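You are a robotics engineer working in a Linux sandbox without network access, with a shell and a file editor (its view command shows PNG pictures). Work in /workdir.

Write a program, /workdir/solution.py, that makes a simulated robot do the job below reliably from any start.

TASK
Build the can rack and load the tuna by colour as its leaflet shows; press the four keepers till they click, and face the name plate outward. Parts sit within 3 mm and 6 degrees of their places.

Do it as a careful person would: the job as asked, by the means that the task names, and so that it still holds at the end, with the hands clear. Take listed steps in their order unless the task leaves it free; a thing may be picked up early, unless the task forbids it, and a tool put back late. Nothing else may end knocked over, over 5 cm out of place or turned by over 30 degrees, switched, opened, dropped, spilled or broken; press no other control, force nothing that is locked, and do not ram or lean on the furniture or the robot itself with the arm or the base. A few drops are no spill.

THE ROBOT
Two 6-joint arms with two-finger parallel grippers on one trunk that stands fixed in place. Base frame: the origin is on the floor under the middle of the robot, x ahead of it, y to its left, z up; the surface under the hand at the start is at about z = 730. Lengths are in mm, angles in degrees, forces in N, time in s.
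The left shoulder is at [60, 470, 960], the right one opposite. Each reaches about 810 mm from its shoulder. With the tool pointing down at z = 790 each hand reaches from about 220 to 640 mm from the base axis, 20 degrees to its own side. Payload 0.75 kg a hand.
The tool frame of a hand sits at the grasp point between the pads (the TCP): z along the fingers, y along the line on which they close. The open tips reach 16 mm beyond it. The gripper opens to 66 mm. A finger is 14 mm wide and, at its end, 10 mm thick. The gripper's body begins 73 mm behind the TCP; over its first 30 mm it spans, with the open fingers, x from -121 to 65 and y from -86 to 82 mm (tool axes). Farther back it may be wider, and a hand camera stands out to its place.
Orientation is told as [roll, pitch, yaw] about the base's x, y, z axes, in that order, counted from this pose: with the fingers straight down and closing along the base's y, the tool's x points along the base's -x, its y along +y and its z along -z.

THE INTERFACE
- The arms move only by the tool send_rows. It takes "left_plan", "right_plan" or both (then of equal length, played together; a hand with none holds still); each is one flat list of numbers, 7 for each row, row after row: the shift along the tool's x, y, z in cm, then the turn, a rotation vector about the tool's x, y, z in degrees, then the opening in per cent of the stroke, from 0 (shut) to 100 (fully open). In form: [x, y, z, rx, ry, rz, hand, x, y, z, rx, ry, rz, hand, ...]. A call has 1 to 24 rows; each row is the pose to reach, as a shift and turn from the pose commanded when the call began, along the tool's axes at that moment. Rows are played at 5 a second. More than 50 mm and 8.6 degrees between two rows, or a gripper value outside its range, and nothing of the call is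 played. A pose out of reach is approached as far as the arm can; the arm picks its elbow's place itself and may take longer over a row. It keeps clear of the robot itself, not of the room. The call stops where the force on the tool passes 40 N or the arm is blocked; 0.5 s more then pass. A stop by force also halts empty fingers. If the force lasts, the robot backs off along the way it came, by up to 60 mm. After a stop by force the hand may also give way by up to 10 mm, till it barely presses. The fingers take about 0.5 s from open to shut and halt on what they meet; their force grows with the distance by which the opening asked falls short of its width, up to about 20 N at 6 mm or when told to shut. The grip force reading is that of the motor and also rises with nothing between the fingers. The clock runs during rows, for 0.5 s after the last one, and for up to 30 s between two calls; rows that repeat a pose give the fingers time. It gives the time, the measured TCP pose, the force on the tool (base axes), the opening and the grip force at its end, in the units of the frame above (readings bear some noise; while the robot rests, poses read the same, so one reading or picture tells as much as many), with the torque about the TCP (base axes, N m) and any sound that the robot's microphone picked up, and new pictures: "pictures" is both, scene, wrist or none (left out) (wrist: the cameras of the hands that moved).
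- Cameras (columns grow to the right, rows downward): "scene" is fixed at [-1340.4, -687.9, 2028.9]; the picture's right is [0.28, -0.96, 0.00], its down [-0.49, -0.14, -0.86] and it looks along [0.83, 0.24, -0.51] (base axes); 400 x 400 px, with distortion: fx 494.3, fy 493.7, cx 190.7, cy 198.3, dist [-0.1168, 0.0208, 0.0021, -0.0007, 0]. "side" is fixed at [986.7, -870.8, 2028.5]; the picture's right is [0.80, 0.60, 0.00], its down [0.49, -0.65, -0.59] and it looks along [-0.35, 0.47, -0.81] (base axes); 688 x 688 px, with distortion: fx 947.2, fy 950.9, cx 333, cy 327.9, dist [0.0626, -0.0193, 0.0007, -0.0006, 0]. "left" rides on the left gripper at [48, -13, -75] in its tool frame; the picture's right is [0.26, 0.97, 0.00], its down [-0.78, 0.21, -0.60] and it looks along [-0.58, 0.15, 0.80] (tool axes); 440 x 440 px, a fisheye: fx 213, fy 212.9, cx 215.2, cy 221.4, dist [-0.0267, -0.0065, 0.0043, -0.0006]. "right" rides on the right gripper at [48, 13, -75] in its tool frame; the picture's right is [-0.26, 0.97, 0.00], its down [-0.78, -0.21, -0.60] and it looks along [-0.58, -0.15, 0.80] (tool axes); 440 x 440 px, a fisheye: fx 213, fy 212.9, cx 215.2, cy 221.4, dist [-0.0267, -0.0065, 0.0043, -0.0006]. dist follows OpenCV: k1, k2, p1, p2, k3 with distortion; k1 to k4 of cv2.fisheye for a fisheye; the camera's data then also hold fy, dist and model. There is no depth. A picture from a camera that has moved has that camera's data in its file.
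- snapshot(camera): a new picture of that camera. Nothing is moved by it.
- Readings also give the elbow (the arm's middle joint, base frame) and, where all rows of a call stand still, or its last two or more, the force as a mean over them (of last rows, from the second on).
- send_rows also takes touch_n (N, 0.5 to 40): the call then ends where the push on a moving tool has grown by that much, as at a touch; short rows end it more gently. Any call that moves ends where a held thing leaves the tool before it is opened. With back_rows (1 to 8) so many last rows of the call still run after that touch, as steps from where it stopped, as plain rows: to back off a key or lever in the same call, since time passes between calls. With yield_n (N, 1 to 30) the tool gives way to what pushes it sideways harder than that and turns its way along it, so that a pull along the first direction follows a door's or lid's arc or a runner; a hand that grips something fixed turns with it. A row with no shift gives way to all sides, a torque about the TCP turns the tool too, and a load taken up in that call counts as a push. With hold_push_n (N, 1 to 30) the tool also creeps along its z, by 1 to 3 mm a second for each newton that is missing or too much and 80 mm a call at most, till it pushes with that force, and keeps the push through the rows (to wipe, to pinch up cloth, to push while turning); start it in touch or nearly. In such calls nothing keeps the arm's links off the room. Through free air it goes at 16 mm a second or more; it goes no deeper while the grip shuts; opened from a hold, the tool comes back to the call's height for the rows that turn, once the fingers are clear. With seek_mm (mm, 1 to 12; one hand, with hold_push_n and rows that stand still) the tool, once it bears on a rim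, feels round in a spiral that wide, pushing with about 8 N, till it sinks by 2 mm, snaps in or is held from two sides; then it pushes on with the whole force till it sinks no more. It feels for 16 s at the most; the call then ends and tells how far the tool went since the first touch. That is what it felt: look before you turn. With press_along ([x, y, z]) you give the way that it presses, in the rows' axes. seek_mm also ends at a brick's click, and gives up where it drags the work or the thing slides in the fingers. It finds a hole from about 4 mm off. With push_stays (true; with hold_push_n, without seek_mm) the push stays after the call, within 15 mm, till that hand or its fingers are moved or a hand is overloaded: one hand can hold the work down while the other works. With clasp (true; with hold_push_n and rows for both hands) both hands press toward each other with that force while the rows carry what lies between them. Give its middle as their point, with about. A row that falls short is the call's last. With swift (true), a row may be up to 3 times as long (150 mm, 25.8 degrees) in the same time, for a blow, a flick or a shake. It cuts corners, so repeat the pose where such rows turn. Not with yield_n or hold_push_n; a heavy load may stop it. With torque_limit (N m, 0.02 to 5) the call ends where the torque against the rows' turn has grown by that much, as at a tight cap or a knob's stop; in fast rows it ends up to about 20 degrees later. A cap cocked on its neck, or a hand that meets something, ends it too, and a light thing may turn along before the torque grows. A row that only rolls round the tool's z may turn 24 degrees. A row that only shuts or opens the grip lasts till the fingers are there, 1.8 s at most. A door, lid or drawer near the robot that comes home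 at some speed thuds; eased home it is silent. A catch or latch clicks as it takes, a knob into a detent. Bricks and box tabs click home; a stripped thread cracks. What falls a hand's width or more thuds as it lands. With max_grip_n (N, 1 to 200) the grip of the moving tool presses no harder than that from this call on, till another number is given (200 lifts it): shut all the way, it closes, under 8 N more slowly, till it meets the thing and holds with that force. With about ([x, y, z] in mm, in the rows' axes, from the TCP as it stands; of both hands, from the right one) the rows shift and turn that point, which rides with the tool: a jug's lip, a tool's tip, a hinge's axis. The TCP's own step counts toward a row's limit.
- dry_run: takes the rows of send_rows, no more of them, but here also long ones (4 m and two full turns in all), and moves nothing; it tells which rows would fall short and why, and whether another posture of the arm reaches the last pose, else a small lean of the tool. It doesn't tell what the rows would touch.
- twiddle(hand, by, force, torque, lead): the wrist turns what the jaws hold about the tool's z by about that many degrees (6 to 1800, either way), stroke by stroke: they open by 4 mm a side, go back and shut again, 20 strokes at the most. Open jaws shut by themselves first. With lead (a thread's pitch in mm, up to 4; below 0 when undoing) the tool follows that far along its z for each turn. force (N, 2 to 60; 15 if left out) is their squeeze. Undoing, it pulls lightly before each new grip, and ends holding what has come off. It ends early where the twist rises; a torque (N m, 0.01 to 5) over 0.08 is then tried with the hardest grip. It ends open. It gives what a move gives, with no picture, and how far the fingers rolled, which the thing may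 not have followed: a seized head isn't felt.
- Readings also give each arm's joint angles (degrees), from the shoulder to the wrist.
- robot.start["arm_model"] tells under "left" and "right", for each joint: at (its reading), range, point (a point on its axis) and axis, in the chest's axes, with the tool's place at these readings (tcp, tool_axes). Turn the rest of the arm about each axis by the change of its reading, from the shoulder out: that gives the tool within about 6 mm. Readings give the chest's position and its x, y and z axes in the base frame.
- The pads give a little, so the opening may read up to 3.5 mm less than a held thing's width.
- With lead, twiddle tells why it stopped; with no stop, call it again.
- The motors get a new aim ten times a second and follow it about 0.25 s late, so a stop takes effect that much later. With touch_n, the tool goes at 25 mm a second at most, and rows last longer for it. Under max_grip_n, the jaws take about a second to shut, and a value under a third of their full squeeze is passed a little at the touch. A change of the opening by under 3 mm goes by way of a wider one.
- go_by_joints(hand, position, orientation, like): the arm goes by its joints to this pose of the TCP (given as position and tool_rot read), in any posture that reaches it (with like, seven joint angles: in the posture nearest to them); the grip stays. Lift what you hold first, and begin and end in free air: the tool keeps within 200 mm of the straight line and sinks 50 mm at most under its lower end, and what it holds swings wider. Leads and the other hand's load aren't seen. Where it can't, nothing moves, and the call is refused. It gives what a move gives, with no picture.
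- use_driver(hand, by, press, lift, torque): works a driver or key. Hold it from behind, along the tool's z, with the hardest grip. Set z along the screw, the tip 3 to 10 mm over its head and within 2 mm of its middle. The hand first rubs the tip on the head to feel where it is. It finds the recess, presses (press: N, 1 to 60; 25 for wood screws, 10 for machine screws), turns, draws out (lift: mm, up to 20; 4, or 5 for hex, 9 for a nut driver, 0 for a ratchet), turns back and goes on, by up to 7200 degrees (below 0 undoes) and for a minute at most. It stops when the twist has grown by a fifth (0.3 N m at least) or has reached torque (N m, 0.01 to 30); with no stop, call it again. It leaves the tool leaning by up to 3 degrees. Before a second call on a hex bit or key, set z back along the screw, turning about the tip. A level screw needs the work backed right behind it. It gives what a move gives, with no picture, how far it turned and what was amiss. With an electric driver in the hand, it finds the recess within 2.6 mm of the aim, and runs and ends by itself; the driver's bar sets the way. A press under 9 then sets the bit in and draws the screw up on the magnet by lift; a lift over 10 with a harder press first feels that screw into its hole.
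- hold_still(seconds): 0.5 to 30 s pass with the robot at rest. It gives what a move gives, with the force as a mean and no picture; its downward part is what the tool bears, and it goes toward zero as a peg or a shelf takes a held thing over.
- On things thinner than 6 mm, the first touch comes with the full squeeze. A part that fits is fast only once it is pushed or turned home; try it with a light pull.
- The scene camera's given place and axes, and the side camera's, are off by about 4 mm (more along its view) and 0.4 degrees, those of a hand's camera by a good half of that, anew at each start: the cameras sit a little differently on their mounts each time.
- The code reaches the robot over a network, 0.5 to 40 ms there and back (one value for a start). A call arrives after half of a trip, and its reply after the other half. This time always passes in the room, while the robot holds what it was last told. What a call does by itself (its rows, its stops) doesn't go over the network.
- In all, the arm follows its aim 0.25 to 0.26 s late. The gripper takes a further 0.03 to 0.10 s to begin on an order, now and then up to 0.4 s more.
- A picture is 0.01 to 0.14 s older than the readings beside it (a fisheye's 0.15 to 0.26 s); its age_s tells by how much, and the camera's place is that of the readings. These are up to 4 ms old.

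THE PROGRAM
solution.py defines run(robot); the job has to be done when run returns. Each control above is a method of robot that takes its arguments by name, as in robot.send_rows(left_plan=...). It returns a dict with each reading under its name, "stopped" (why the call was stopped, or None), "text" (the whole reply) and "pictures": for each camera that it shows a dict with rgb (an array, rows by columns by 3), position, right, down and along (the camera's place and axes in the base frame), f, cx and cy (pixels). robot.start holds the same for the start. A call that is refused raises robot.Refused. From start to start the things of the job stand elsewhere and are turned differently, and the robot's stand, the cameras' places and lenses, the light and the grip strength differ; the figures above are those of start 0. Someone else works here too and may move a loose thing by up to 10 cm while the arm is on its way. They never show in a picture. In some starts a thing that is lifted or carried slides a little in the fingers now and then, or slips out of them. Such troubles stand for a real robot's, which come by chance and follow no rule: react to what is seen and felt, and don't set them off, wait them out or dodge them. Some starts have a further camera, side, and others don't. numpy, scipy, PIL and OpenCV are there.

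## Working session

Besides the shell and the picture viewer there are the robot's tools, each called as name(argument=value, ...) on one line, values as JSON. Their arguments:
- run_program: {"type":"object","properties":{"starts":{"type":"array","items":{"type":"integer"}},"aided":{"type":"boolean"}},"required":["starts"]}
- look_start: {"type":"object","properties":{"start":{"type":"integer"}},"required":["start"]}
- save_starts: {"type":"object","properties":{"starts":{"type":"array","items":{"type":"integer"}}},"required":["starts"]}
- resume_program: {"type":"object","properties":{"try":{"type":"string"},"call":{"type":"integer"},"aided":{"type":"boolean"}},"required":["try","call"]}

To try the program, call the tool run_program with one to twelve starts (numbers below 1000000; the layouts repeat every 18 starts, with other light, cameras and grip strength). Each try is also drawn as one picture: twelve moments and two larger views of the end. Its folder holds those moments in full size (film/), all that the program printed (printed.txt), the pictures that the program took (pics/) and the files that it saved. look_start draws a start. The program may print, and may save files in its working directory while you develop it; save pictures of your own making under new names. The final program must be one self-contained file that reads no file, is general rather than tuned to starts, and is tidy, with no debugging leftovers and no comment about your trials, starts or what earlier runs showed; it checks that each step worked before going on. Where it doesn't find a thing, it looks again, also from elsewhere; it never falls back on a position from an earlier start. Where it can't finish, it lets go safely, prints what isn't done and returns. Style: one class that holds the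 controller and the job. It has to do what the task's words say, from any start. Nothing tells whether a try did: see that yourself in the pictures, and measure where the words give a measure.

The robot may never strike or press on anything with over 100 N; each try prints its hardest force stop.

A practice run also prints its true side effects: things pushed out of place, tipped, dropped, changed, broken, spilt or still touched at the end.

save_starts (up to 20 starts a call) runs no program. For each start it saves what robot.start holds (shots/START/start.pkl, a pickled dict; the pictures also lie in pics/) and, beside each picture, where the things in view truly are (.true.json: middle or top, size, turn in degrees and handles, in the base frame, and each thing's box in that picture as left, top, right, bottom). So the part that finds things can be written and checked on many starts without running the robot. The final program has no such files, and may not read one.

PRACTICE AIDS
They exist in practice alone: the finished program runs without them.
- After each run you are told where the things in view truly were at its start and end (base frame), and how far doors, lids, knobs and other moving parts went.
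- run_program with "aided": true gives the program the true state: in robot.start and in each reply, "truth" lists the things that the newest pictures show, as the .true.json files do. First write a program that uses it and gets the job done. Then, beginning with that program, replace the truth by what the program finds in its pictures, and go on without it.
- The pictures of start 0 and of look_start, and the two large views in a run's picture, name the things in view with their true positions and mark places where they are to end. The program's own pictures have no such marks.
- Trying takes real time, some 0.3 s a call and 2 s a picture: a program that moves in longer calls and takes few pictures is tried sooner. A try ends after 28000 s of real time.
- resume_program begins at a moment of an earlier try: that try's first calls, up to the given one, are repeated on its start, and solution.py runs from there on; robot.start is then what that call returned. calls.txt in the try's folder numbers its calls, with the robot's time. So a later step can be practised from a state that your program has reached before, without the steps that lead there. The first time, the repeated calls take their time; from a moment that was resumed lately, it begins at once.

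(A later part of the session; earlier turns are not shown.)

View /workdir/v/a.png

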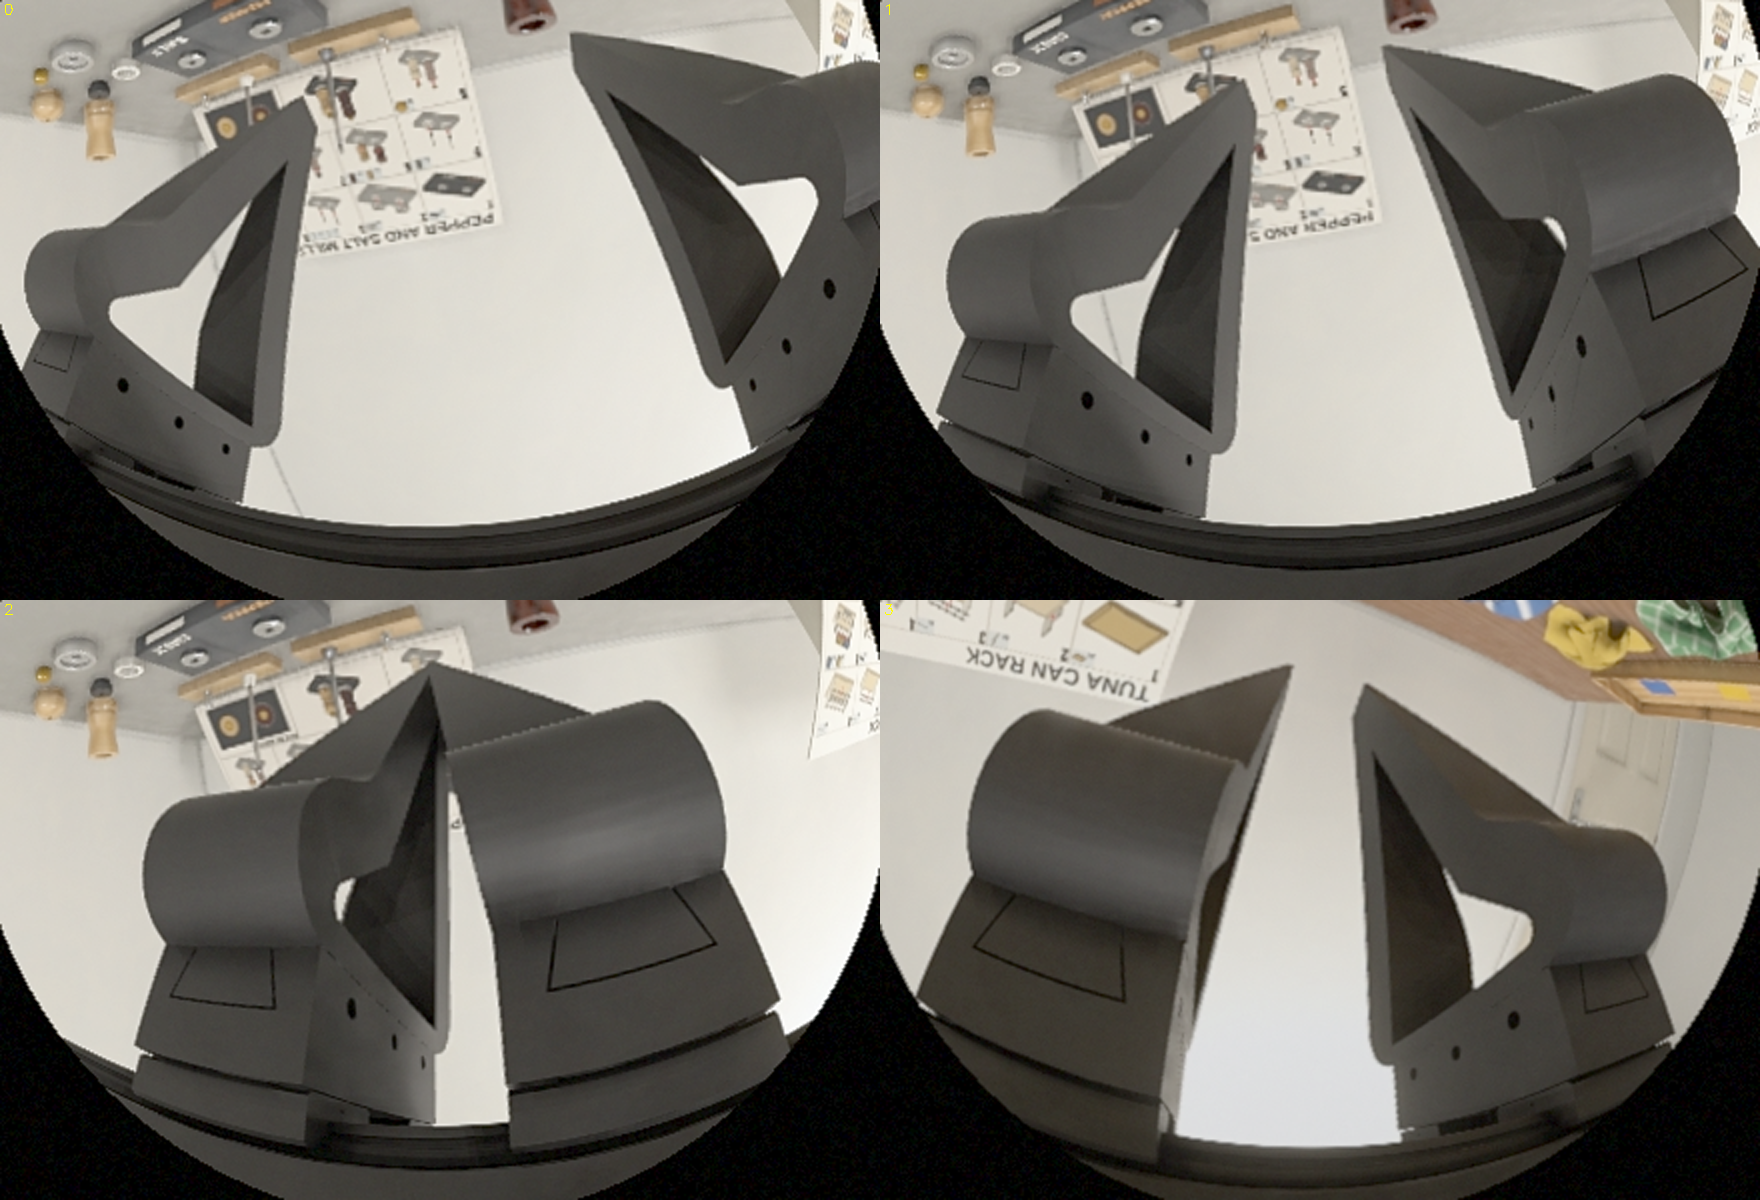

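```bash
cd /workdir && ls -la . src dev runs && cat src/a_geom.py src/b_shapes.py src/c_view.py
```

```text
.:
total 48
drwxr-xr-x  9 agent agent 4096 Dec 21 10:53 .
drwxr-xr-x 22 root  root  4096 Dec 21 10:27 ..
drwxr-xr-x  2 agent agent 4096 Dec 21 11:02 dev
drwxr-xr-x  2 agent agent 4096 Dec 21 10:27 pics
drwxr-xr-x 10 agent agent 4096 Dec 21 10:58 runs
drwxr-xr-x 20 agent agent 4096 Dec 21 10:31 shots
-rw-r--r--  1 agent agent 4408 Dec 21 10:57 solution.py
drwxr-xr-x  2 agent agent 4096 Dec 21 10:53 src
drwxr-xr-x  3 agent agent 4096 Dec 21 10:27 start0
drwxr-xr-x  2 agent agent 4096 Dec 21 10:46 v

dev:
total 168
drwxr-xr-x 2 agent agent  4096 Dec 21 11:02 .
drwxr-xr-x 9 agent agent  4096 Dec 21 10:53 ..
-rw-r--r-- 1 agent agent  1674 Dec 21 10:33 base.py
-rw-r--r-- 1 agent agent  1583 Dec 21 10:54 calib.py
-rw-r--r-- 1 agent agent  1982 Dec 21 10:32 cam.py
-rw-r--r-- 1 agent agent   580 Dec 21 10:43 ex.py
-rw-r--r-- 1 agent agent 78095 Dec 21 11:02 hidden.pkl
-rw-r--r-- 1 agent agent  1147 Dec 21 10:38 kin.py
-rw-r--r-- 1 agent agent  2821 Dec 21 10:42 lib.py
-rw-r--r-- 1 agent agent  1372 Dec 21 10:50 m1.py
-rw-r--r-- 1 agent agent   801 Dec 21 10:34 mont.py
-rw-r--r-- 1 agent agent  2052 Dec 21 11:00 parts0.py
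-rw-r--r-- 1 agent agent  4483 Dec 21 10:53 poses.pkl
-rw-r--r-- 1 agent agent  5232 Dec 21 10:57 poses2.pkl
-rw-r--r-- 1 agent agent   595 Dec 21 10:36 rect.py
-rw-r--r-- 1 agent agent   531 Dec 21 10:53 t1.py
-rw-r--r-- 1 agent agent  1607 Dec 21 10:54 t2.py
-rw-r--r-- 1 agent agent  1323 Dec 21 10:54 t3.py
-rw-r--r-- 1 agent agent  1293 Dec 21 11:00 t4.py
-rw-r--r-- 1 agent agent  1107 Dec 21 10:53 tools.py
-rw-r--r-- 1 agent agent  1386 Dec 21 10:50 vis0.py

runs:
total 40
drwxr-xr-x 10 agent agent 4096 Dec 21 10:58 .
drwxr-xr-x  9 agent agent 4096 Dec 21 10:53 ..
drwxr-xr-x  4 agent agent 4096 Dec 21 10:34 002_start5
drwxr-xr-x  4 agent agent 4096 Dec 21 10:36 003_start5
drwxr-xr-x  4 agent agent 4096 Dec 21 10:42 004_start5
drwxr-xr-x  4 agent agent 4096 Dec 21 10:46 005_start1
drwxr-xr-x  4 agent agent 4096 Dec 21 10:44 005_start9
drwxr-xr-x  4 agent agent 4096 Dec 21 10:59 006_start1
drwxr-xr-x  4 agent agent 4096 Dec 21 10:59 006_start10
drwxr-xr-x  4 agent agent 4096 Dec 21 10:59 006_start15

src:
total 28
drwxr-xr-x 2 agent agent  4096 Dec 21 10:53 .
drwxr-xr-x 9 agent agent  4096 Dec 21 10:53 ..
-rw-r--r-- 1 agent agent  1866 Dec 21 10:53 a_geom.py
-rw-r--r-- 1 agent agent  3537 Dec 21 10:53 b_shapes.py
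-rw-r--r-- 1 agent agent 11672 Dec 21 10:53 c_view.py
import itertools

import cv2
import numpy as np
from scipy.spatial import ConvexHull
from scipy.spatial.transform import Rotation

X, Y, Z = np.eye(3)
DOWN = np.diag([-1.0, 1.0, -1.0])


# ---------------------------------------------------------------- poses (4 x 4; mm and degrees)

def unit(v):
    v = np.asarray(v, float)
    return v / (np.linalg.norm(v, axis=-1, keepdims=True) + 1e-12)


def turn(vector):
    """The rotation matrix of a rotation vector in degrees."""
    return cv2.Rodrigues(np.radians(np.asarray(vector, float)))[0]


def turn_vector(matrix):
    return Rotation.from_matrix(matrix[:3, :3]).as_rotvec(degrees=True)


def pose(place=(0, 0, 0), axes=None, yaw=0.0):
    m = np.eye(4)
    m[:3, :3] = turn(Z * yaw) if axes is None else axes
    m[:3, 3] = place
    return m


def inv(m):
    return pose(-m[:3, :3].T @ m[:3, 3], m[:3, :3].T)


def apply(m, points):
    return np.asarray(points, float) @ m[:3, :3].T + m[:3, 3]


def shifted(m, by):
    return pose(m[:3, 3] + by, m[:3, :3])


def nudged(m, step):
    """m shifted by step[:3] and turned about its own origin by step[3:], both in the outer axes."""
    return pose(m[:3, 3] + step[:3], turn(step[3:]) @ m[:3, :3])


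def gap(a, b):
    """The step that takes b to a."""
    return np.r_[a[:3, 3] - b[:3, 3], turn_vector(a[:3, :3] @ b[:3, :3].T)]


def yaw_of(m):
    return np.degrees(np.arctan2(m[1, 0] - m[0, 1], m[0, 0] + m[1, 1]))


def wrap(angle):
    return (angle + 180.0) % 360.0 - 180.0


def spread(frame, shift, angle, about):
    """Columns of one-sigma steps of a body at `about` that shifts and turns along the axes of `frame`."""
    axes = frame[:3, :3]
    turns = axes * np.broadcast_to(angle, 3)
    lever = np.cross(np.radians(turns.T), about - frame[:3, 3]).T
    return np.block([[axes * np.broadcast_to(shift, 3), lever], [np.zeros((3, 3)), turns]])


# ---------------------------------------------------------------- shapes of the parts

class Shape:
    """Convex solids (they hide and collide) and the edges that a camera can find on them.

    `look` names the picture channel in which the thing stands out from its surroundings.
    An edge has the normals of its two faces, and may have a direction toward its brighter side.
    """

    def __init__(self, look):
        self.look, self.solids, self.corners, self.tubes = look, [], [], []
        self.edges = np.zeros((0, 5, 3))

    def solid(self, corners):
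        hull = ConvexHull(corners)
        planes = np.unique(hull.equations.round(5), axis=0)
        self.solids.append(planes)
        self.corners.append(np.asarray(corners, float)[hull.vertices])

    def block(self, low, high):
        self.solid(list(itertools.product(*zip(low, high))))

    def line(self, a, b, face, other, bright=(0, 0, 0), pitch=2.0):
        a, b = np.array(a, float), np.array(b, float)
        n = max(1, round(np.linalg.norm(b - a) / pitch))
        rows = [[a + (b - a) * (i + 0.5) / n, (b - a) / n, face, other, bright] for i in range(n)]
        self.edges = np.concatenate([self.edges, rows])

    def box(self, low, high, pitch=2.0):
        self.block(low, high)
        ends = np.array([low, high], float)
        for k, u, v in itertools.product(range(3), (0, 1), (0, 1)):
            i, j = (k + 1) % 3, (k + 2) % 3
            a = ends[0].copy()
            a[i], a[j] = ends[u, i], ends[v, j]
            b = a.copy()
            b[k] = high[k]
            self.line(a, b, np.eye(3)[i] * (2 * u - 1), np.eye(3)[j] * (2 * v - 1), pitch=pitch)

    def outline(self, x0, x1, y0, y1, z, sign, pitch=3.0):
        """The rim of a bright level face (sign 1), or of a dark recess in it (sign -1)."""
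        for a, b, out in (((x0, y0), (x0, y1), -X), ((x1, y0), (x1, y1), X),
                          ((x0, y0), (x1, y0), -Y), ((x0, y1), (x1, y1), Y)):
            self.line((*a, z), (*b, z), Z, sign * out, -sign * out, pitch)

    def circle(self, centre, axis, radius, count, kind):
        u = unit(np.cross(axis, X))
        for angle in np.arange(count) * 2 * np.pi / count:
            out = u * np.cos(angle) + np.cross(axis, u) * np.sin(angle)
            faces = {'rim': (axis, out, 0 * X), 'hole': (axis, axis, out), 'band': (out, out, -axis)}[kind]
            row = [centre + radius * out, np.cross(axis, out) * 2 * np.pi * radius / count, *faces]
            self.edges = np.concatenate([self.edges, [row]])

    def drum(self, y0, y1, radius):
        ring = [(radius * np.cos(a), radius * np.sin(a)) for a in np.arange(12) * np.pi / 6]
        self.solid([(x, y, z) for x, z in ring for y in (y0, y1)])

    def tube(self, y0, y1, radius, count):
        """A cylinder's flank along y, which shows as two outlines."""
        self.tubes += [(y0 + (y1 - y0) * (i + 0.5) / count, (y1 - y0) / count, radius) for i in range(count)]

    def edges_from(self, eye):
        """Rows of point, span, face, other face and bright side for an eye at this place."""
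        rows = [self.edges]
        away = np.hypot(eye[0], eye[2])
        for y, span, radius in self.tubes:
            if away > radius:
                to_eye, c = eye * (1, 0, 1) / away, radius / away
                for side in (-1, 1):
                    out = c * to_eye + side * np.sqrt(1 - c * c) * np.cross(Y, to_eye)
                    rows.append([[y * Y + radius * out, span * Y, to_eye, -to_eye, -out]])
        return np.concatenate(rows)


# ---------------------------------------------------------------- finding shapes in a picture

def hidden(points, eye, things):
    """Which points (rows) lie behind one of the things, each a (shape, pose), as seen from the eye."""
    out = np.zeros(len(points), bool)
    for shape, at in things:
        back = inv(at)
        e = apply(back, eye)
        rays = apply(back, points) - e
        length = np.linalg.norm(rays, axis=1)
        for planes in shape.solids:
            height, slope = planes[:, :3] @ e + planes[:, 3] + 0.25, rays @ planes[:, :3].T
            t = -height / np.where(np.abs(slope) < 1e-9, 1e-9, slope)
            enter = np.where(slope < 0, t, 0).max(axis=1)
            leave = np.where(slope < 0, 1, t).min(axis=1)
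            out |= (enter < leave) & (enter < 1 - 0.5 / length)
    return out


class Fit:
    """A pose found in a picture: `share` of the `seen` edge length matched; `cov` is its covariance."""

    def __init__(self, at, share=0.0, seen=0.0, cov=None):
        self.at, self.share, self.seen, self.cov = at, share, seen, cov


class View:
    """One picture of a hand's fisheye camera. Poses given to it are in the camera's frame."""

    BINS = 12

    def __init__(self, picture):
        self.rgb = picture['rgb'].astype(np.float32)
        axes = np.array([picture[k] for k in ('right', 'down', 'along')]).T
        self.read = pose(picture['position'], Rotation.from_matrix(axes).as_matrix())
        self.focal = np.array([picture['f'], picture['fy']])
        self.centre = np.array([picture['cx'], picture['cy']])
        self.dist = picture['dist']
        size = self.rgb.shape[:2]
        rows, cols = np.indices(size)
        self.free = np.hypot(cols - self.centre[0], rows - self.centre[1]) < self.focal[0]
        self.free[[0, 1, 2, -3, -2, -1]] = self.free[:, [0, 1, 2, -3, -2, -1]] = False
        self.channels, self.maps = {}, {}

    def bend(self, angle):
        return 1 + sum(k * angle ** (2 * i + 2) for i, k in enumerate(self.dist))

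    def project(self, points):
        r = np.hypot(points[..., 0], points[..., 1]) + 1e-9
        angle = np.minimum(np.arctan2(r, points[..., 2]), 1.6)
        return self.centre + self.focal * points[..., :2] * (angle * self.bend(angle) / r)[..., None]

    def rays(self, pixels):
        xy = (np.asarray(pixels, float) - self.centre) / self.focal
        angle = r = np.linalg.norm(xy, axis=-1, keepdims=True) + 1e-9
        for _ in range(6):
            angle = r / self.bend(angle)
        return np.concatenate([np.sin(angle) * xy / r, np.cos(angle)], axis=-1)

    def sample(self, image, pixels):
        p = pixels.astype(np.float32)
        return cv2.remap(image, p[..., 0], p[..., 1], cv2.INTER_LINEAR, borderMode=cv2.BORDER_REPLICATE)

    def is_free(self, pixels):
        c, r = np.clip(pixels.round().astype(int), 0, np.array(self.free.shape[::-1]) - 1).T
        return self.free[r, c].T

    def channel(self, look):
        """Per pixel: the channel's gradient (x, y) and the gradient that counts as a clear edge there."""
        if look not in self.channels:
            rgb = cv2.GaussianBlur(self.rgb, (0, 0), 0.6)
            top = rgb.max(axis=2)
            value = {'red': rgb[..., 0], 'white': rgb[..., 2], 'dark': -rgb[..., :2].mean(axis=2),
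                     'colour': top - rgb.min(axis=2)}[look]
            gx, gy = (cv2.Scharr(value, cv2.CV_32F, *d) / 32 for d in ((1, 0), (0, 1)))
            clear = 1.0 + 0.03 * cv2.GaussianBlur(top if look == 'colour' else np.abs(value), (0, 0), 2)
            self.channels[look] = np.dstack([gx, gy, clear])
        return self.channels[look]

    def edge_maps(self, look, blur):
        """For each gradient direction, how near (0 to 1) a clear edge of that direction is."""
        if (look, blur) not in self.maps:
            gx, gy, clear = np.moveaxis(self.channel(look), 2, 0)
            size = np.hypot(gx, gy) + 1e-6
            strength = size ** 2 / (size ** 2 + (1.5 * clear) ** 2) * self.free
            disc = cv2.getStructuringElement(cv2.MORPH_ELLIPSE, (2 * (blur // 2) + 1,) * 2)
            maps = []
            for angle in np.arange(self.BINS) * 2 * np.pi / self.BINS:
                along = (gx * np.float32(np.cos(angle)) + gy * np.float32(np.sin(angle))) / size
                match = np.clip((along - 0.85) / 0.11, 0, 1) * strength
                maps.append(cv2.GaussianBlur(cv2.dilate(match, disc), (0, 0), 0.6 * blur))
            self.maps[look, blur] = np.array(maps)
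        return self.maps[look, blur]

    def visible(self, parts, at, others):
        """The edge samples in view of the parts, (shape, pose) in a group that stands at `at`.

        Gives their points, spans and bright sides (zero if unknown) in the group's frame, and their channels.
        """
        found, looks = [], []
        for shape, place in parts:
            eye = inv(at @ place)[:3, 3]
            point, span, face, other, bright = shape.edges_from(eye).transpose(1, 0, 2)
            to_eye = unit(eye - point)
            a, b = (face * to_eye).sum(1), (other * to_eye).sum(1)
            outline = (a * b < 0) & ~bright.any(axis=1)
            bright = np.where(outline[:, None], -(face + other), bright)
            keep = np.where((face == other).all(axis=1), a > 0.25, np.maximum(a, b) > 0.03)
            keep &= bright.any(axis=1) | (np.minimum(a, b) > 0.15)
            rows = np.stack([point, span, bright], 1)[keep] @ place[:3, :3].T
            rows[:, 0] += place[:3, 3]
            found.append(rows)
            looks += [shape.look] * len(rows)
        rows, looks = np.concatenate(found), np.array(looks)
        points = apply(at, rows[:, 0])
        keep = self.is_free(self.project(points))
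        keep[keep] = ~hidden(points[keep], np.zeros(3), [(s, at @ p) for s, p in parts] + list(others))
        return rows[keep], looks[keep]

    def linearise(self, rows, at):
        """Pixels, normals (to the bright side), weights and pixel shifts per step of the pose."""
        point, span, bright = (rows @ at[:3, :3].T).transpose(1, 0, 2)
        pixel = self.project(point + at[:3, 3])
        slope = np.stack([self.project(point + at[:3, 3] + 0.01 * d) - pixel for d in (X, Y, Z)], 2) * 100
        along = np.einsum('nij,nj->ni', slope, span)
        normal = unit(along[:, ::-1] * (1, -1))
        normal[np.einsum('ni,nij,nj->n', normal, slope, bright) < 0] *= -1
        weight = np.minimum(np.linalg.norm(along, axis=1) / 4, 1.5)
        return pixel, normal, weight, np.concatenate([slope, np.radians(np.cross(point[:, None], slope))], 2)

    def offsets(self, pixel, normal, signed, looks, reach):
        """How far along each normal the best edge lies, and how clear it is (0 to 1)."""
        steps = np.arange(-reach - 0.5, reach + 0.6, 0.5)
        line = pixel[:, None] + steps[:, None] * normal[:, None]
        side = normal[:, None, ::-1] * (1, -1)
        field = np.zeros(line.shape[:2] + (3,), np.float32)
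        for look in set(looks):
            m = looks == look
            field[m] = sum(self.sample(self.channel(look), line[m] + k * side[m]) for k in (-1, 0, 1)) / 3
        rise = (field[..., :2] * normal[:, None]).sum(2)
        rise = np.where(signed[:, None], rise, np.abs(rise))
        straight = rise > 0.8 * np.linalg.norm(field[..., :2], axis=2)
        power = np.maximum(rise, 0) / field[..., 2] * straight * self.is_free(line)
        peak = (rise[:, 1:-1] >= rise[:, :-2]) & (rise[:, 1:-1] > rise[:, 2:])
        merit = peak * np.sqrt(power[:, 1:-1]) * np.exp(-(steps[1:-1] / reach) ** 2)
        k, n = merit.argmax(axis=1) + 1, np.arange(len(pixel))
        before, top, after = rise[n, k - 1], rise[n, k], rise[n, k + 1]
        fine = np.clip(0.5 * (before - after) / np.minimum(before - 2 * top + after, -1e-6), -0.5, 0.5)
        return steps[k] + 0.5 * fine, np.clip(power[n, k] - 0.3, 0, 1) * (merit.max(axis=1) > 0)

    def search(self, rows, looks, at, root, keep=3):
        """Likely poses within the spread `root` around `at`, by coarse-to-fine sampling of edge maps."""
        random = np.random.default_rng(0)
        pixel, normal, weight, jac = self.linearise(rows, at)
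        pick = random.choice(len(rows), 160, p=weight / weight.sum())
        pixel, normal, looks, jac = pixel[pick], normal[pick], looks[pick], jac[pick] @ root
        signed = rows[pick, 2].any(axis=1)
        power, basis = np.linalg.eigh(np.einsum('nij,nik->jk', jac, jac) / len(pick))
        size, jac = np.sqrt(np.maximum(power, 1e-9)), jac @ basis
        if size[-1] < 1.2:
            return [at]
        bins = np.round(np.arctan2(normal[:, 1], normal[:, 0]) * self.BINS / (2 * np.pi)).astype(int) % self.BINS
        best, width = np.zeros((1, len(size))), np.full(len(size), 1.3)
        for blur in [b for b in (8, 4) if size[-1] > 1.2 * b] + [2, 2]:
            count = 4000 if len(best) == 1 else 1500
            tried = best[np.arange(count) % len(best)] + random.normal(size=(count, len(size))) * width
            tried[:len(best)] = best
            where = pixel + (tried @ jac.reshape(-1, len(size)).T).reshape(count, -1, 2)
            c, r = np.clip(where.round().astype(int), 0, np.array(self.free.shape[::-1]) - 1).transpose(2, 0, 1)
            score = -0.006 * (tried ** 2).sum(1)
            for look in set(looks):
                m, maps = looks == look, self.edge_maps(look, blur)
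                hit = maps[bins[m], r[:, m], c[:, m]]
                other = maps[(bins[m] + self.BINS // 2) % self.BINS, r[:, m], c[:, m]]
                score += np.where(signed[m], hit, 0.5 * np.maximum(hit, other)).sum(1) / len(pick)
            best = []
            for candidate in tried[np.argsort(-score)[:400]]:
                if len(best) < 8 and (not best or np.linalg.norm((best - candidate) * size, axis=1).min() > blur):
                    best.append(candidate)
            best, width = np.array(best), np.minimum(0.6, 0.5 * blur / size)
        return [nudged(at, root @ basis @ b) for b in best[:keep]]

    def refine(self, parts, at, prior, stiff, others):
        for number, reach in enumerate((4.0, 3.0, 2.0, 2.0)):
            if number % 2 == 0:
                rows, looks = self.visible(parts, at, others)
                if len(rows) < 8:
                    return Fit(at)
            signed = rows[:, 2].any(axis=1)
            pixel, normal, weight, jac = self.linearise(rows, at)
            miss, clear = self.offsets(pixel, normal, signed, looks, reach)
            jac = np.einsum('ni,nij->nj', normal, jac)
            weight = weight * np.where(signed, 1, 0.4)
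            step, pull = np.zeros(6), stiff @ gap(prior, at)
            for scale in (reach, 0.5 * reach, 0.3 * reach, 0.3 * reach):
                w = 2 * weight * clear / (1 + ((miss - jac @ step) / scale) ** 2) ** 2
                info = jac.T @ (w[:, None] * jac) + stiff
                step = np.linalg.solve(info, jac.T @ (w * miss) + pull)
            at = nudged(at, step)
        matched = weight * clear * np.exp(-(miss - jac @ step) ** 4)
        return Fit(at, matched.sum() / weight.sum(), 4 * weight.sum(), np.linalg.inv(info))

    def find(self, parts, at, root, others=()):
        """Fit the group of parts, expected at `at` with one-sigma steps `root`, behind the `others`."""
        rows, looks = self.visible(parts, at, others)
        if len(rows) < 8:
            return Fit(at)
        cov = root @ root.T + 1e-4 * np.eye(6)
        starts = self.search(rows, looks, at, np.linalg.cholesky(cov))
        fits = [self.refine(parts, start, at, np.linalg.inv(cov), others) for start in starts]
        return max(fits, key=lambda fit: fit.share)
```

```bash
cd /workdir && cat dev/parts0.py dev/tools.py dev/t2.py dev/base.py dev/kin.py; cat solution.py | tail -80
```

```text
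G=dict(gx=4.,ox=0.,oy=0.,oz=0.4,rx=0.,ry=0.,rz=0.,cx=0.,cy=0.,cz=0.7,high=87.,gy=112.,gw=7.5,gl=78.35,sx=-84.75,sw=2.55,sl=60.5,low=41.9,hx=39.,hr=2.8,nx=24.,nw=5.5,nt=6.65,nd=12.,cp=50.,cw=3.5,cr=8.7,rr=5.,lab=11.5,canr=31.8,canw=16.5)
def plinth(g=G):
    s=Shape('red'); s.block((-94,-128,-20),(94,128,0)); s.outline(-94,94,-128,128,0,1)
    for k in (-1,1): s.outline(g['gx']-g['gl'],g['gx']+g['gl'],k*g['gy']-g['gw'],k*g['gy']+g['gw'],0,-1)
    s.outline(g['sx']-g['sw'],g['sx']+g['sw'],-g['sl'],g['sl'],0,-1)
    return s
def side(g=G):
    s=Shape('white'); prof=[(-78,0)]
    for c,top in ((-g['hx'],g['low']),(g['hx'],g['high'])):
        x0=-78 if c<0 else 0
        prof.append((x0,top)); s.block((x0,-6,0),(x0+78,6,top-g['nd']))
        for n in (c-g['nx'],c+g['nx']):
            prof+=[(n-g['nt'],top),(n-g['nw'],top-3),(n-g['nw'],top-g['nd']),(n+g['nw'],top-g['nd']),(n+g['nw'],top-3),(n+g['nt'],top)]
        prof.append((x0+78,top))
        for a,b in ((x0,c-g['nx']-6),(c-g['nx']+6,c+g['nx']-6),(c+g['nx']+6,x0+78)): s.block((a,-6,top-g['nd']),(b,6,top))
        s.circle(np.array([c,0,top]),Z,g['hr'],12,'hole')
    prof.append((78,0)); P=np.array([(x,0,z) for x,z in prof],float)
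    N=unit(np.cross(np.roll(P,-1,0)-P,Y))
    for i in range(len(P)):
        a,b=P[i],P[(i+1)%len(P)]
        for k in (-1,1): s.line(a+6*k*Y,b+6*k*Y,N[i],k*Y)
        if np.cross(N[i-1],N[i])[1]>.7: s.line(a-6*Y,a+6*Y,N[i-1],N[i])
    return s
def rod(g=G):
    s=Shape('dark'); s.drum(-120,120,g['rr'])
    for i in range(-2,3):
        y=i*g['cp']; s.drum(y-g['cw'],y+g['cw'],g['cr']); s.tube(y-g['cw'],y+g['cw'],g['cr'],4)
        for k in (-1,1): s.circle((y+k*g['cw'])*Y,k*Y,g['cr'],24,'rim')
    return s
def can(g=G):
    s=Shape('colour'); s.drum(-16.5,16.5,32); s.tube(-g['lab'],g['lab'],g['canr'],8)
    for k in (-1,1): s.circle(k*g['lab']*Y,k*Y,g['canr'],64,'band')
    return s
def plate(g=G):
    s=Shape('white'); s.box((-1.5,-60,0),(1.5,60,36)); return s
def mat():
    s=Shape('colour'); s.outline(-210,126,-411,405,0,1,8); return s
import json,glob,pickle,time,os,sys
np.set_printoptions(linewidth=220,suppress=True,precision=2)
sys.path.insert(0,'/workdir/dev')
from mont import mont
def loadpic(path):
    d=json.load(open(path+'.json')); d['rgb']=cv2.imread(path+'.png')[...,::-1]; return d
def draw(v,items,scale=2,crop=None,others=()):
    im=cv2.resize(v.rgb[...,::-1].astype(np.uint8),None,fx=scale,fy=scale,interpolation=cv2.INTER_CUBIC)
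    for k,(parts,at) in enumerate(items):
        rows,_=v.visible(parts,at,others)
        if not len(rows): continue
        for p,s in zip(v.project(apply(at,rows[:,0])),rows[:,2].any(axis=1)):
            cv2.circle(im,tuple((((p+.5)*scale-.5)*16).round().astype(int)),14,[(0,0,255),(255,0,255),(0,255,0),(255,0,0)][k%4] if s else (255,255,0),-1,cv2.LINE_AA,4)
    if crop: im=im[int(crop[0]*scale):int(crop[1]*scale),int(crop[2]*scale):int(crop[3]*scale)]
    return im
def mount(side):
    k=-1 if side=='left' else 1
    al=unit([-.5792,-.1543*k,.8004]); ri=unit([-.2575*k,.9663,0]); 
    return pose((48,13*k,-75),Rotation.from_matrix(np.array([ri,np.cross(al,ri),al]).T).as_matrix())
for f in ['src/a_geom.py','src/b_shapes.py','src/c_view.py','dev/parts0.py','dev/tools.py']: exec(open('/workdir/'+f).read())
def scene(g):
    P=[(plinth(g),pose((0,0,0)))]; S,R,C=side(g),rod(g),can(g)
    P+=[(S,pose((x+g['ox'],282+g['oy'],-16+g['oz']),yaw=-90)) for x in (28,80)]+[(R,pose((x+g['rx'],282+g['ry'],-3+g['rz']))) for x in (-178,-138,-98,-58)]
    P+=[(C,pose((x+g['cx'],y+g['cy'],16+g['cz']))) for x in (-162,-52) for y in (-189,-251,-313,-375)]+[(plate(g),pose((-161,0,-16)))]
    st=Shape('red'); st.block((8,232,-20),(100,332,-3)); P.append((st,pose()))
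    return P
W=pose((486,-5,762))
def fingers(v):
    d=(cv2.GaussianBlur(v.rgb,(0,0),1).max(2)<80).astype(np.uint8); d[:160]=0
    d=cv2.morphologyEx(d,cv2.MORPH_OPEN,np.ones((7,7)))
    n,l=cv2.connectedComponents(d); v.free&=~(cv2.dilate((l==l[430,220]).astype(np.uint8),np.ones((13,13)))>0)
if __name__=='__main__':
  P=scene(G); out=[];ims=[]
  for f in sorted(glob.glob('runs/005_start1/pics/*t.png')):
    n=f.split('/')[-1][:-4]
    if 0<int(n[:3])<45: continue
    v=View(loadpic(f[:-4])); fingers(v); t0=time.time()
    at=inv(v.read)@W; tcp=inv(mount(n[4:]))
    fit=v.find(P,at,spread(tcp,5,2.5,at[:3,3]))
    fit=v.find(P,fit.at,spread(tcp,1,.5,at[:3,3]))
    cam=W@inv(fit.at); e=gap(cam@tcp,v.read@tcp); R=(v.read@tcp)[:3,:3]
    print(n,'%.2f %4d %.2fs'%(fit.share,fit.seen,time.time()-t0),(v.read@tcp)[:3,3].round(),e,R.T@e[3:])
    out.append((f,fit.at)); ims.append(draw(v,[(P,fit.at)],1.5,(0,330,20,420)))
  pickle.dump(out,open('dev/poses.pkl','wb')); mont([ims[i] for i in (0,2,5,9,12,14,15,19,21)],3,'v/a.png')
import numpy as np, cv2, pickle
from scipy.spatial.transform import Rotation as Rot
DOWN=np.diag([-1.,1,-1])
def rpy(r,p,y): return Rot.from_euler('xyz',[r,p,y],degrees=True).as_matrix()@DOWN
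def to_rpy(R): return Rot.from_matrix(R@DOWN).as_euler('xyz',degrees=True)
class Arm:
    def __init__(s,robot,side):
        s.robot=robot; s.side=side; s.log=[]; s.take(robot.start)
        s.cp=s.p.copy(); s.cR=s.R.copy(); s.grip=100
    def take(s,r):
        s.r=r; s.p=np.array(r[s.side+'_position']); s.R=rpy(*r[s.side+'_tool_rot']); s.w=r[s.side+'_width']; s.F=np.array(r[s.side+'_wrist_force']); s.q=np.array(r[s.side+'_joint angles'])
    def go(s,p=None,R=None,grip=None,step=40,rstep=8,hold=0,**kw):
        p=s.cp if p is None else np.array(p,float); R=s.cR if R is None else R
        if grip is not None: s.grip=grip
        while True:
            d=s.cR.T@(p-s.cp); rv=Rot.from_matrix(s.cR.T@R).as_rotvec(degrees=True)
            n=max(1,int(np.ceil(max(np.linalg.norm(d)/step,np.linalg.norm(rv)/rstep))))
            m=min(n,24-hold); rows=[]
            for i in list(range(1,m+1))+[m]*hold: rows+= list(d*i/n/10)+list(rv*i/n)+[s.grip]
            r=s.robot.send_rows(**{s.side+'_plan':[float(x) for x in rows]},**kw)
            s.cp=s.cp+s.cR@d*m/n; s.cR=s.cR@Rot.from_rotvec(rv*m/n,degrees=True).as_matrix()
            s.take(r)
            if r['stopped'] or m==n: break
        print(s.side,'t',r['time'],'cmd',s.cp.round(1),to_rpy(s.cR).round(1),'err',(s.p-s.cp).round(1),Rot.from_matrix(s.R@s.cR.T).as_rotvec(degrees=True).round(1),'F',s.F,'w',s.w,r['stopped'] or '')
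        return r
    def snap(s):
        r=s.robot.snapshot(camera=s.side); return r
class Kin:
    def __init__(s,start,side):
        m=start['arm_model'][side]; k=[0,1,3,4,5,6]
        s.at=np.array(m['at'])[k]; s.rng=np.array(m['range'])[k]; s.pt=np.array(m['point'])[k]+start['chest position']
        s.ax=np.array(m['axis'])[k]; s.ax/=np.linalg.norm(s.ax,axis=1)[:,None]
        s.p0=np.array(m['tcp'])+start['chest position']; s.R0=Rot.from_matrix(np.array(m['tool_axes']).T).as_matrix()
    def fk(s,q,jac=False):
        R=np.eye(3); t=np.zeros(3); A=[];P=[]
        for i in range(6):
            A.append(R@s.ax[i]); P.append(R@s.pt[i]+t)
            Ri=cv2.Rodrigues(s.ax[i]*np.radians(q[i]-s.at[i]))[0]
            t=t+R@(s.pt[i]-Ri@s.pt[i]); R=R@Ri
        p=R@s.p0+t
        if jac:
            A=np.array(A); return p,R@s.R0,np.vstack([np.cross(A,p-np.array(P)).T,A.T])
        return p,R@s.R0
    def ik(s,p,R,q):
        q=np.array(q,float)
        for _ in range(60):
            pp,RR,J=s.fk(q,True); e=np.r_[p-pp,Rot.from_matrix(R@RR.T).as_rotvec()]
            d=np.degrees(np.linalg.lstsq(J,e,rcond=None)[0]); q+=d*min(1,15/(np.abs(d).max()+1e-9))
            if np.abs(d).max()<1e-4: break
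        return q
        s.robot=robot; s.side=side; s.log=[]; s.take(robot.start)
        s.cp=s.p.copy(); s.cR=s.R.copy(); s.grip=100
    def take(s,r):
        s.r=r; s.p=np.array(r[s.side+'_position']); s.R=rpy(*r[s.side+'_tool_rot']); s.w=r[s.side+'_width']; s.F=np.array(r[s.side+'_wrist_force']); s.q=np.array(r[s.side+'_joint angles'])
    def go(s,p=None,R=None,grip=None,step=40,rstep=8,hold=0,**kw):
        p=s.cp if p is None else np.array(p,float); R=s.cR if R is None else R
        if grip is not None: s.grip=grip
        while True:
            d=s.cR.T@(p-s.cp); rv=Rot.from_matrix(s.cR.T@R).as_rotvec(degrees=True)
            n=max(1,int(np.ceil(max(np.linalg.norm(d)/step,np.linalg.norm(rv)/rstep))))
            m=min(n,24-hold); rows=[]
            for i in list(range(1,m+1))+[m]*hold: rows+= list(d*i/n/10)+list(rv*i/n)+[s.grip]
            r=s.robot.send_rows(**{s.side+'_plan':[float(x) for x in rows]},**kw)
            s.cp=s.cp+s.cR@d*m/n; s.cR=s.cR@Rot.from_rotvec(rv*m/n,degrees=True).as_matrix()
            s.take(r)
            if r['stopped'] or m==n: break
        print(s.side,'t',r['time'],'cmd',s.cp.round(1),to_rpy(s.cR).round(1),'err',(s.p-s.cp).round(1),Rot.from_matrix(s.R@s.cR.T).as_rotvec(degrees=True).round(1),'F',s.F,'w',s.w,r['stopped'] or '')
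        return r
    def snap(s):
        r=s.robot.snapshot(camera=s.side); return r
class Kin:
    def __init__(s,start,side):
        m=start['arm_model'][side]; k=[0,1,3,4,5,6]
        s.at=np.array(m['at'])[k]; s.rng=np.array(m['range'])[k]; s.pt=np.array(m['point'])[k]+start['chest position']
        s.ax=np.array(m['axis'])[k]; s.ax/=np.linalg.norm(s.ax,axis=1)[:,None]
        s.p0=np.array(m['tcp'])+start['chest position']; s.R0=Rot.from_matrix(np.array(m['tool_axes']).T).as_matrix()
    def fk(s,q,jac=False):
        R=np.eye(3); t=np.zeros(3); A=[];P=[]
        for i in range(6):
            A.append(R@s.ax[i]); P.append(R@s.pt[i]+t)
            Ri=cv2.Rodrigues(s.ax[i]*np.radians(q[i]-s.at[i]))[0]
            t=t+R@(s.pt[i]-Ri@s.pt[i]); R=R@Ri
        p=R@s.p0+t
        if jac:
            A=np.array(A); return p,R@s.R0,np.vstack([np.cross(A,p-np.array(P)).T,A.T])
        return p,R@s.R0
    def ik(s,p,R,q):
        q=np.array(q,float)
        for _ in range(60):
            pp,RR,J=s.fk(q,True); e=np.r_[p-pp,Rot.from_matrix(R@RR.T).as_rotvec()]
            d=np.degrees(np.linalg.lstsq(J,e,rcond=None)[0]); q+=d*min(1,15/(np.abs(d).max()+1e-9))
            if np.abs(d).max()<1e-4: break
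        return q
class Arm2(Arm):
    def __init__(s,robot,side):
        Arm.__init__(s,robot,side); s.k=Kin(robot.start,side)
    def reach(s,p,R):
        w=np.array(p)-R[:,2]*200-s.k.pt[1]; return np.linalg.norm(w)
    def to(s,p,R,n=1,**kw):
        p=np.array(p,float)
        if s.reach(p,R)>592: print('too far',p,s.reach(p,R)); return False
        s.go(p+[0,0,8],R,**kw)
        for i in range(n):
            e=p-s.p
            if np.linalg.norm(e)>4: s.go(s.cp+e)
        return True
    def view(s,t,o,at):
        R=rpy(*o); p=np.array(t)-R@at
        if s.to(p,R,hold=1): s.snap()
import builtins
def print(*a): pass
def run(robot):
    L=Arm2(robot,'left'); A=Arm2(robot,'right'); log=[]
    th={t['name']:t for t in robot.start['truth']}; c=np.array(th['bamboo plinth']['centre'])
    for h,p in ((L,c+[-20,200,140]),(A,[420,-520,930])):
        r=robot.go_by_joints(hand=h.side,position=[float(x) for x in p],orientation=[0,0,0]); h.take(r); h.cp=np.array(p,float); h.cR=rpy(0,0,0)
    k=L.k; q0=k.ik(L.cp,L.cR,L.q[[0,1,3,4,5,6]])
    def cmd(dq,tag):
        p,R=k.fk(q0+dq); r=L.go(p,R,hold=1,pictures='wrist'); log.append((tag,q0+dq,r))
    for j in range(5):
        for a in [3,1.5,0,-3,-1.5,0]:
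            dq=np.zeros(6); dq[j]=a*(1.5 if j>2 else 1); cmd(dq,j)
    A.go(R=rpy(0,-50,0))
    fl=[]
    for g in (100,75,50,25,0):
        r=A.go(grip=g,hold=2,pictures='wrist'); fl.append(r)
    L.go([450,350,1000],rpy(0,-60,10))
    for g in (100,75,50,25,0):
        r=L.go(grip=g,hold=2,pictures='wrist'); fl.append(r)
    pickle.dump((robot.start,log,fl),open('log.pkl','wb'))
```

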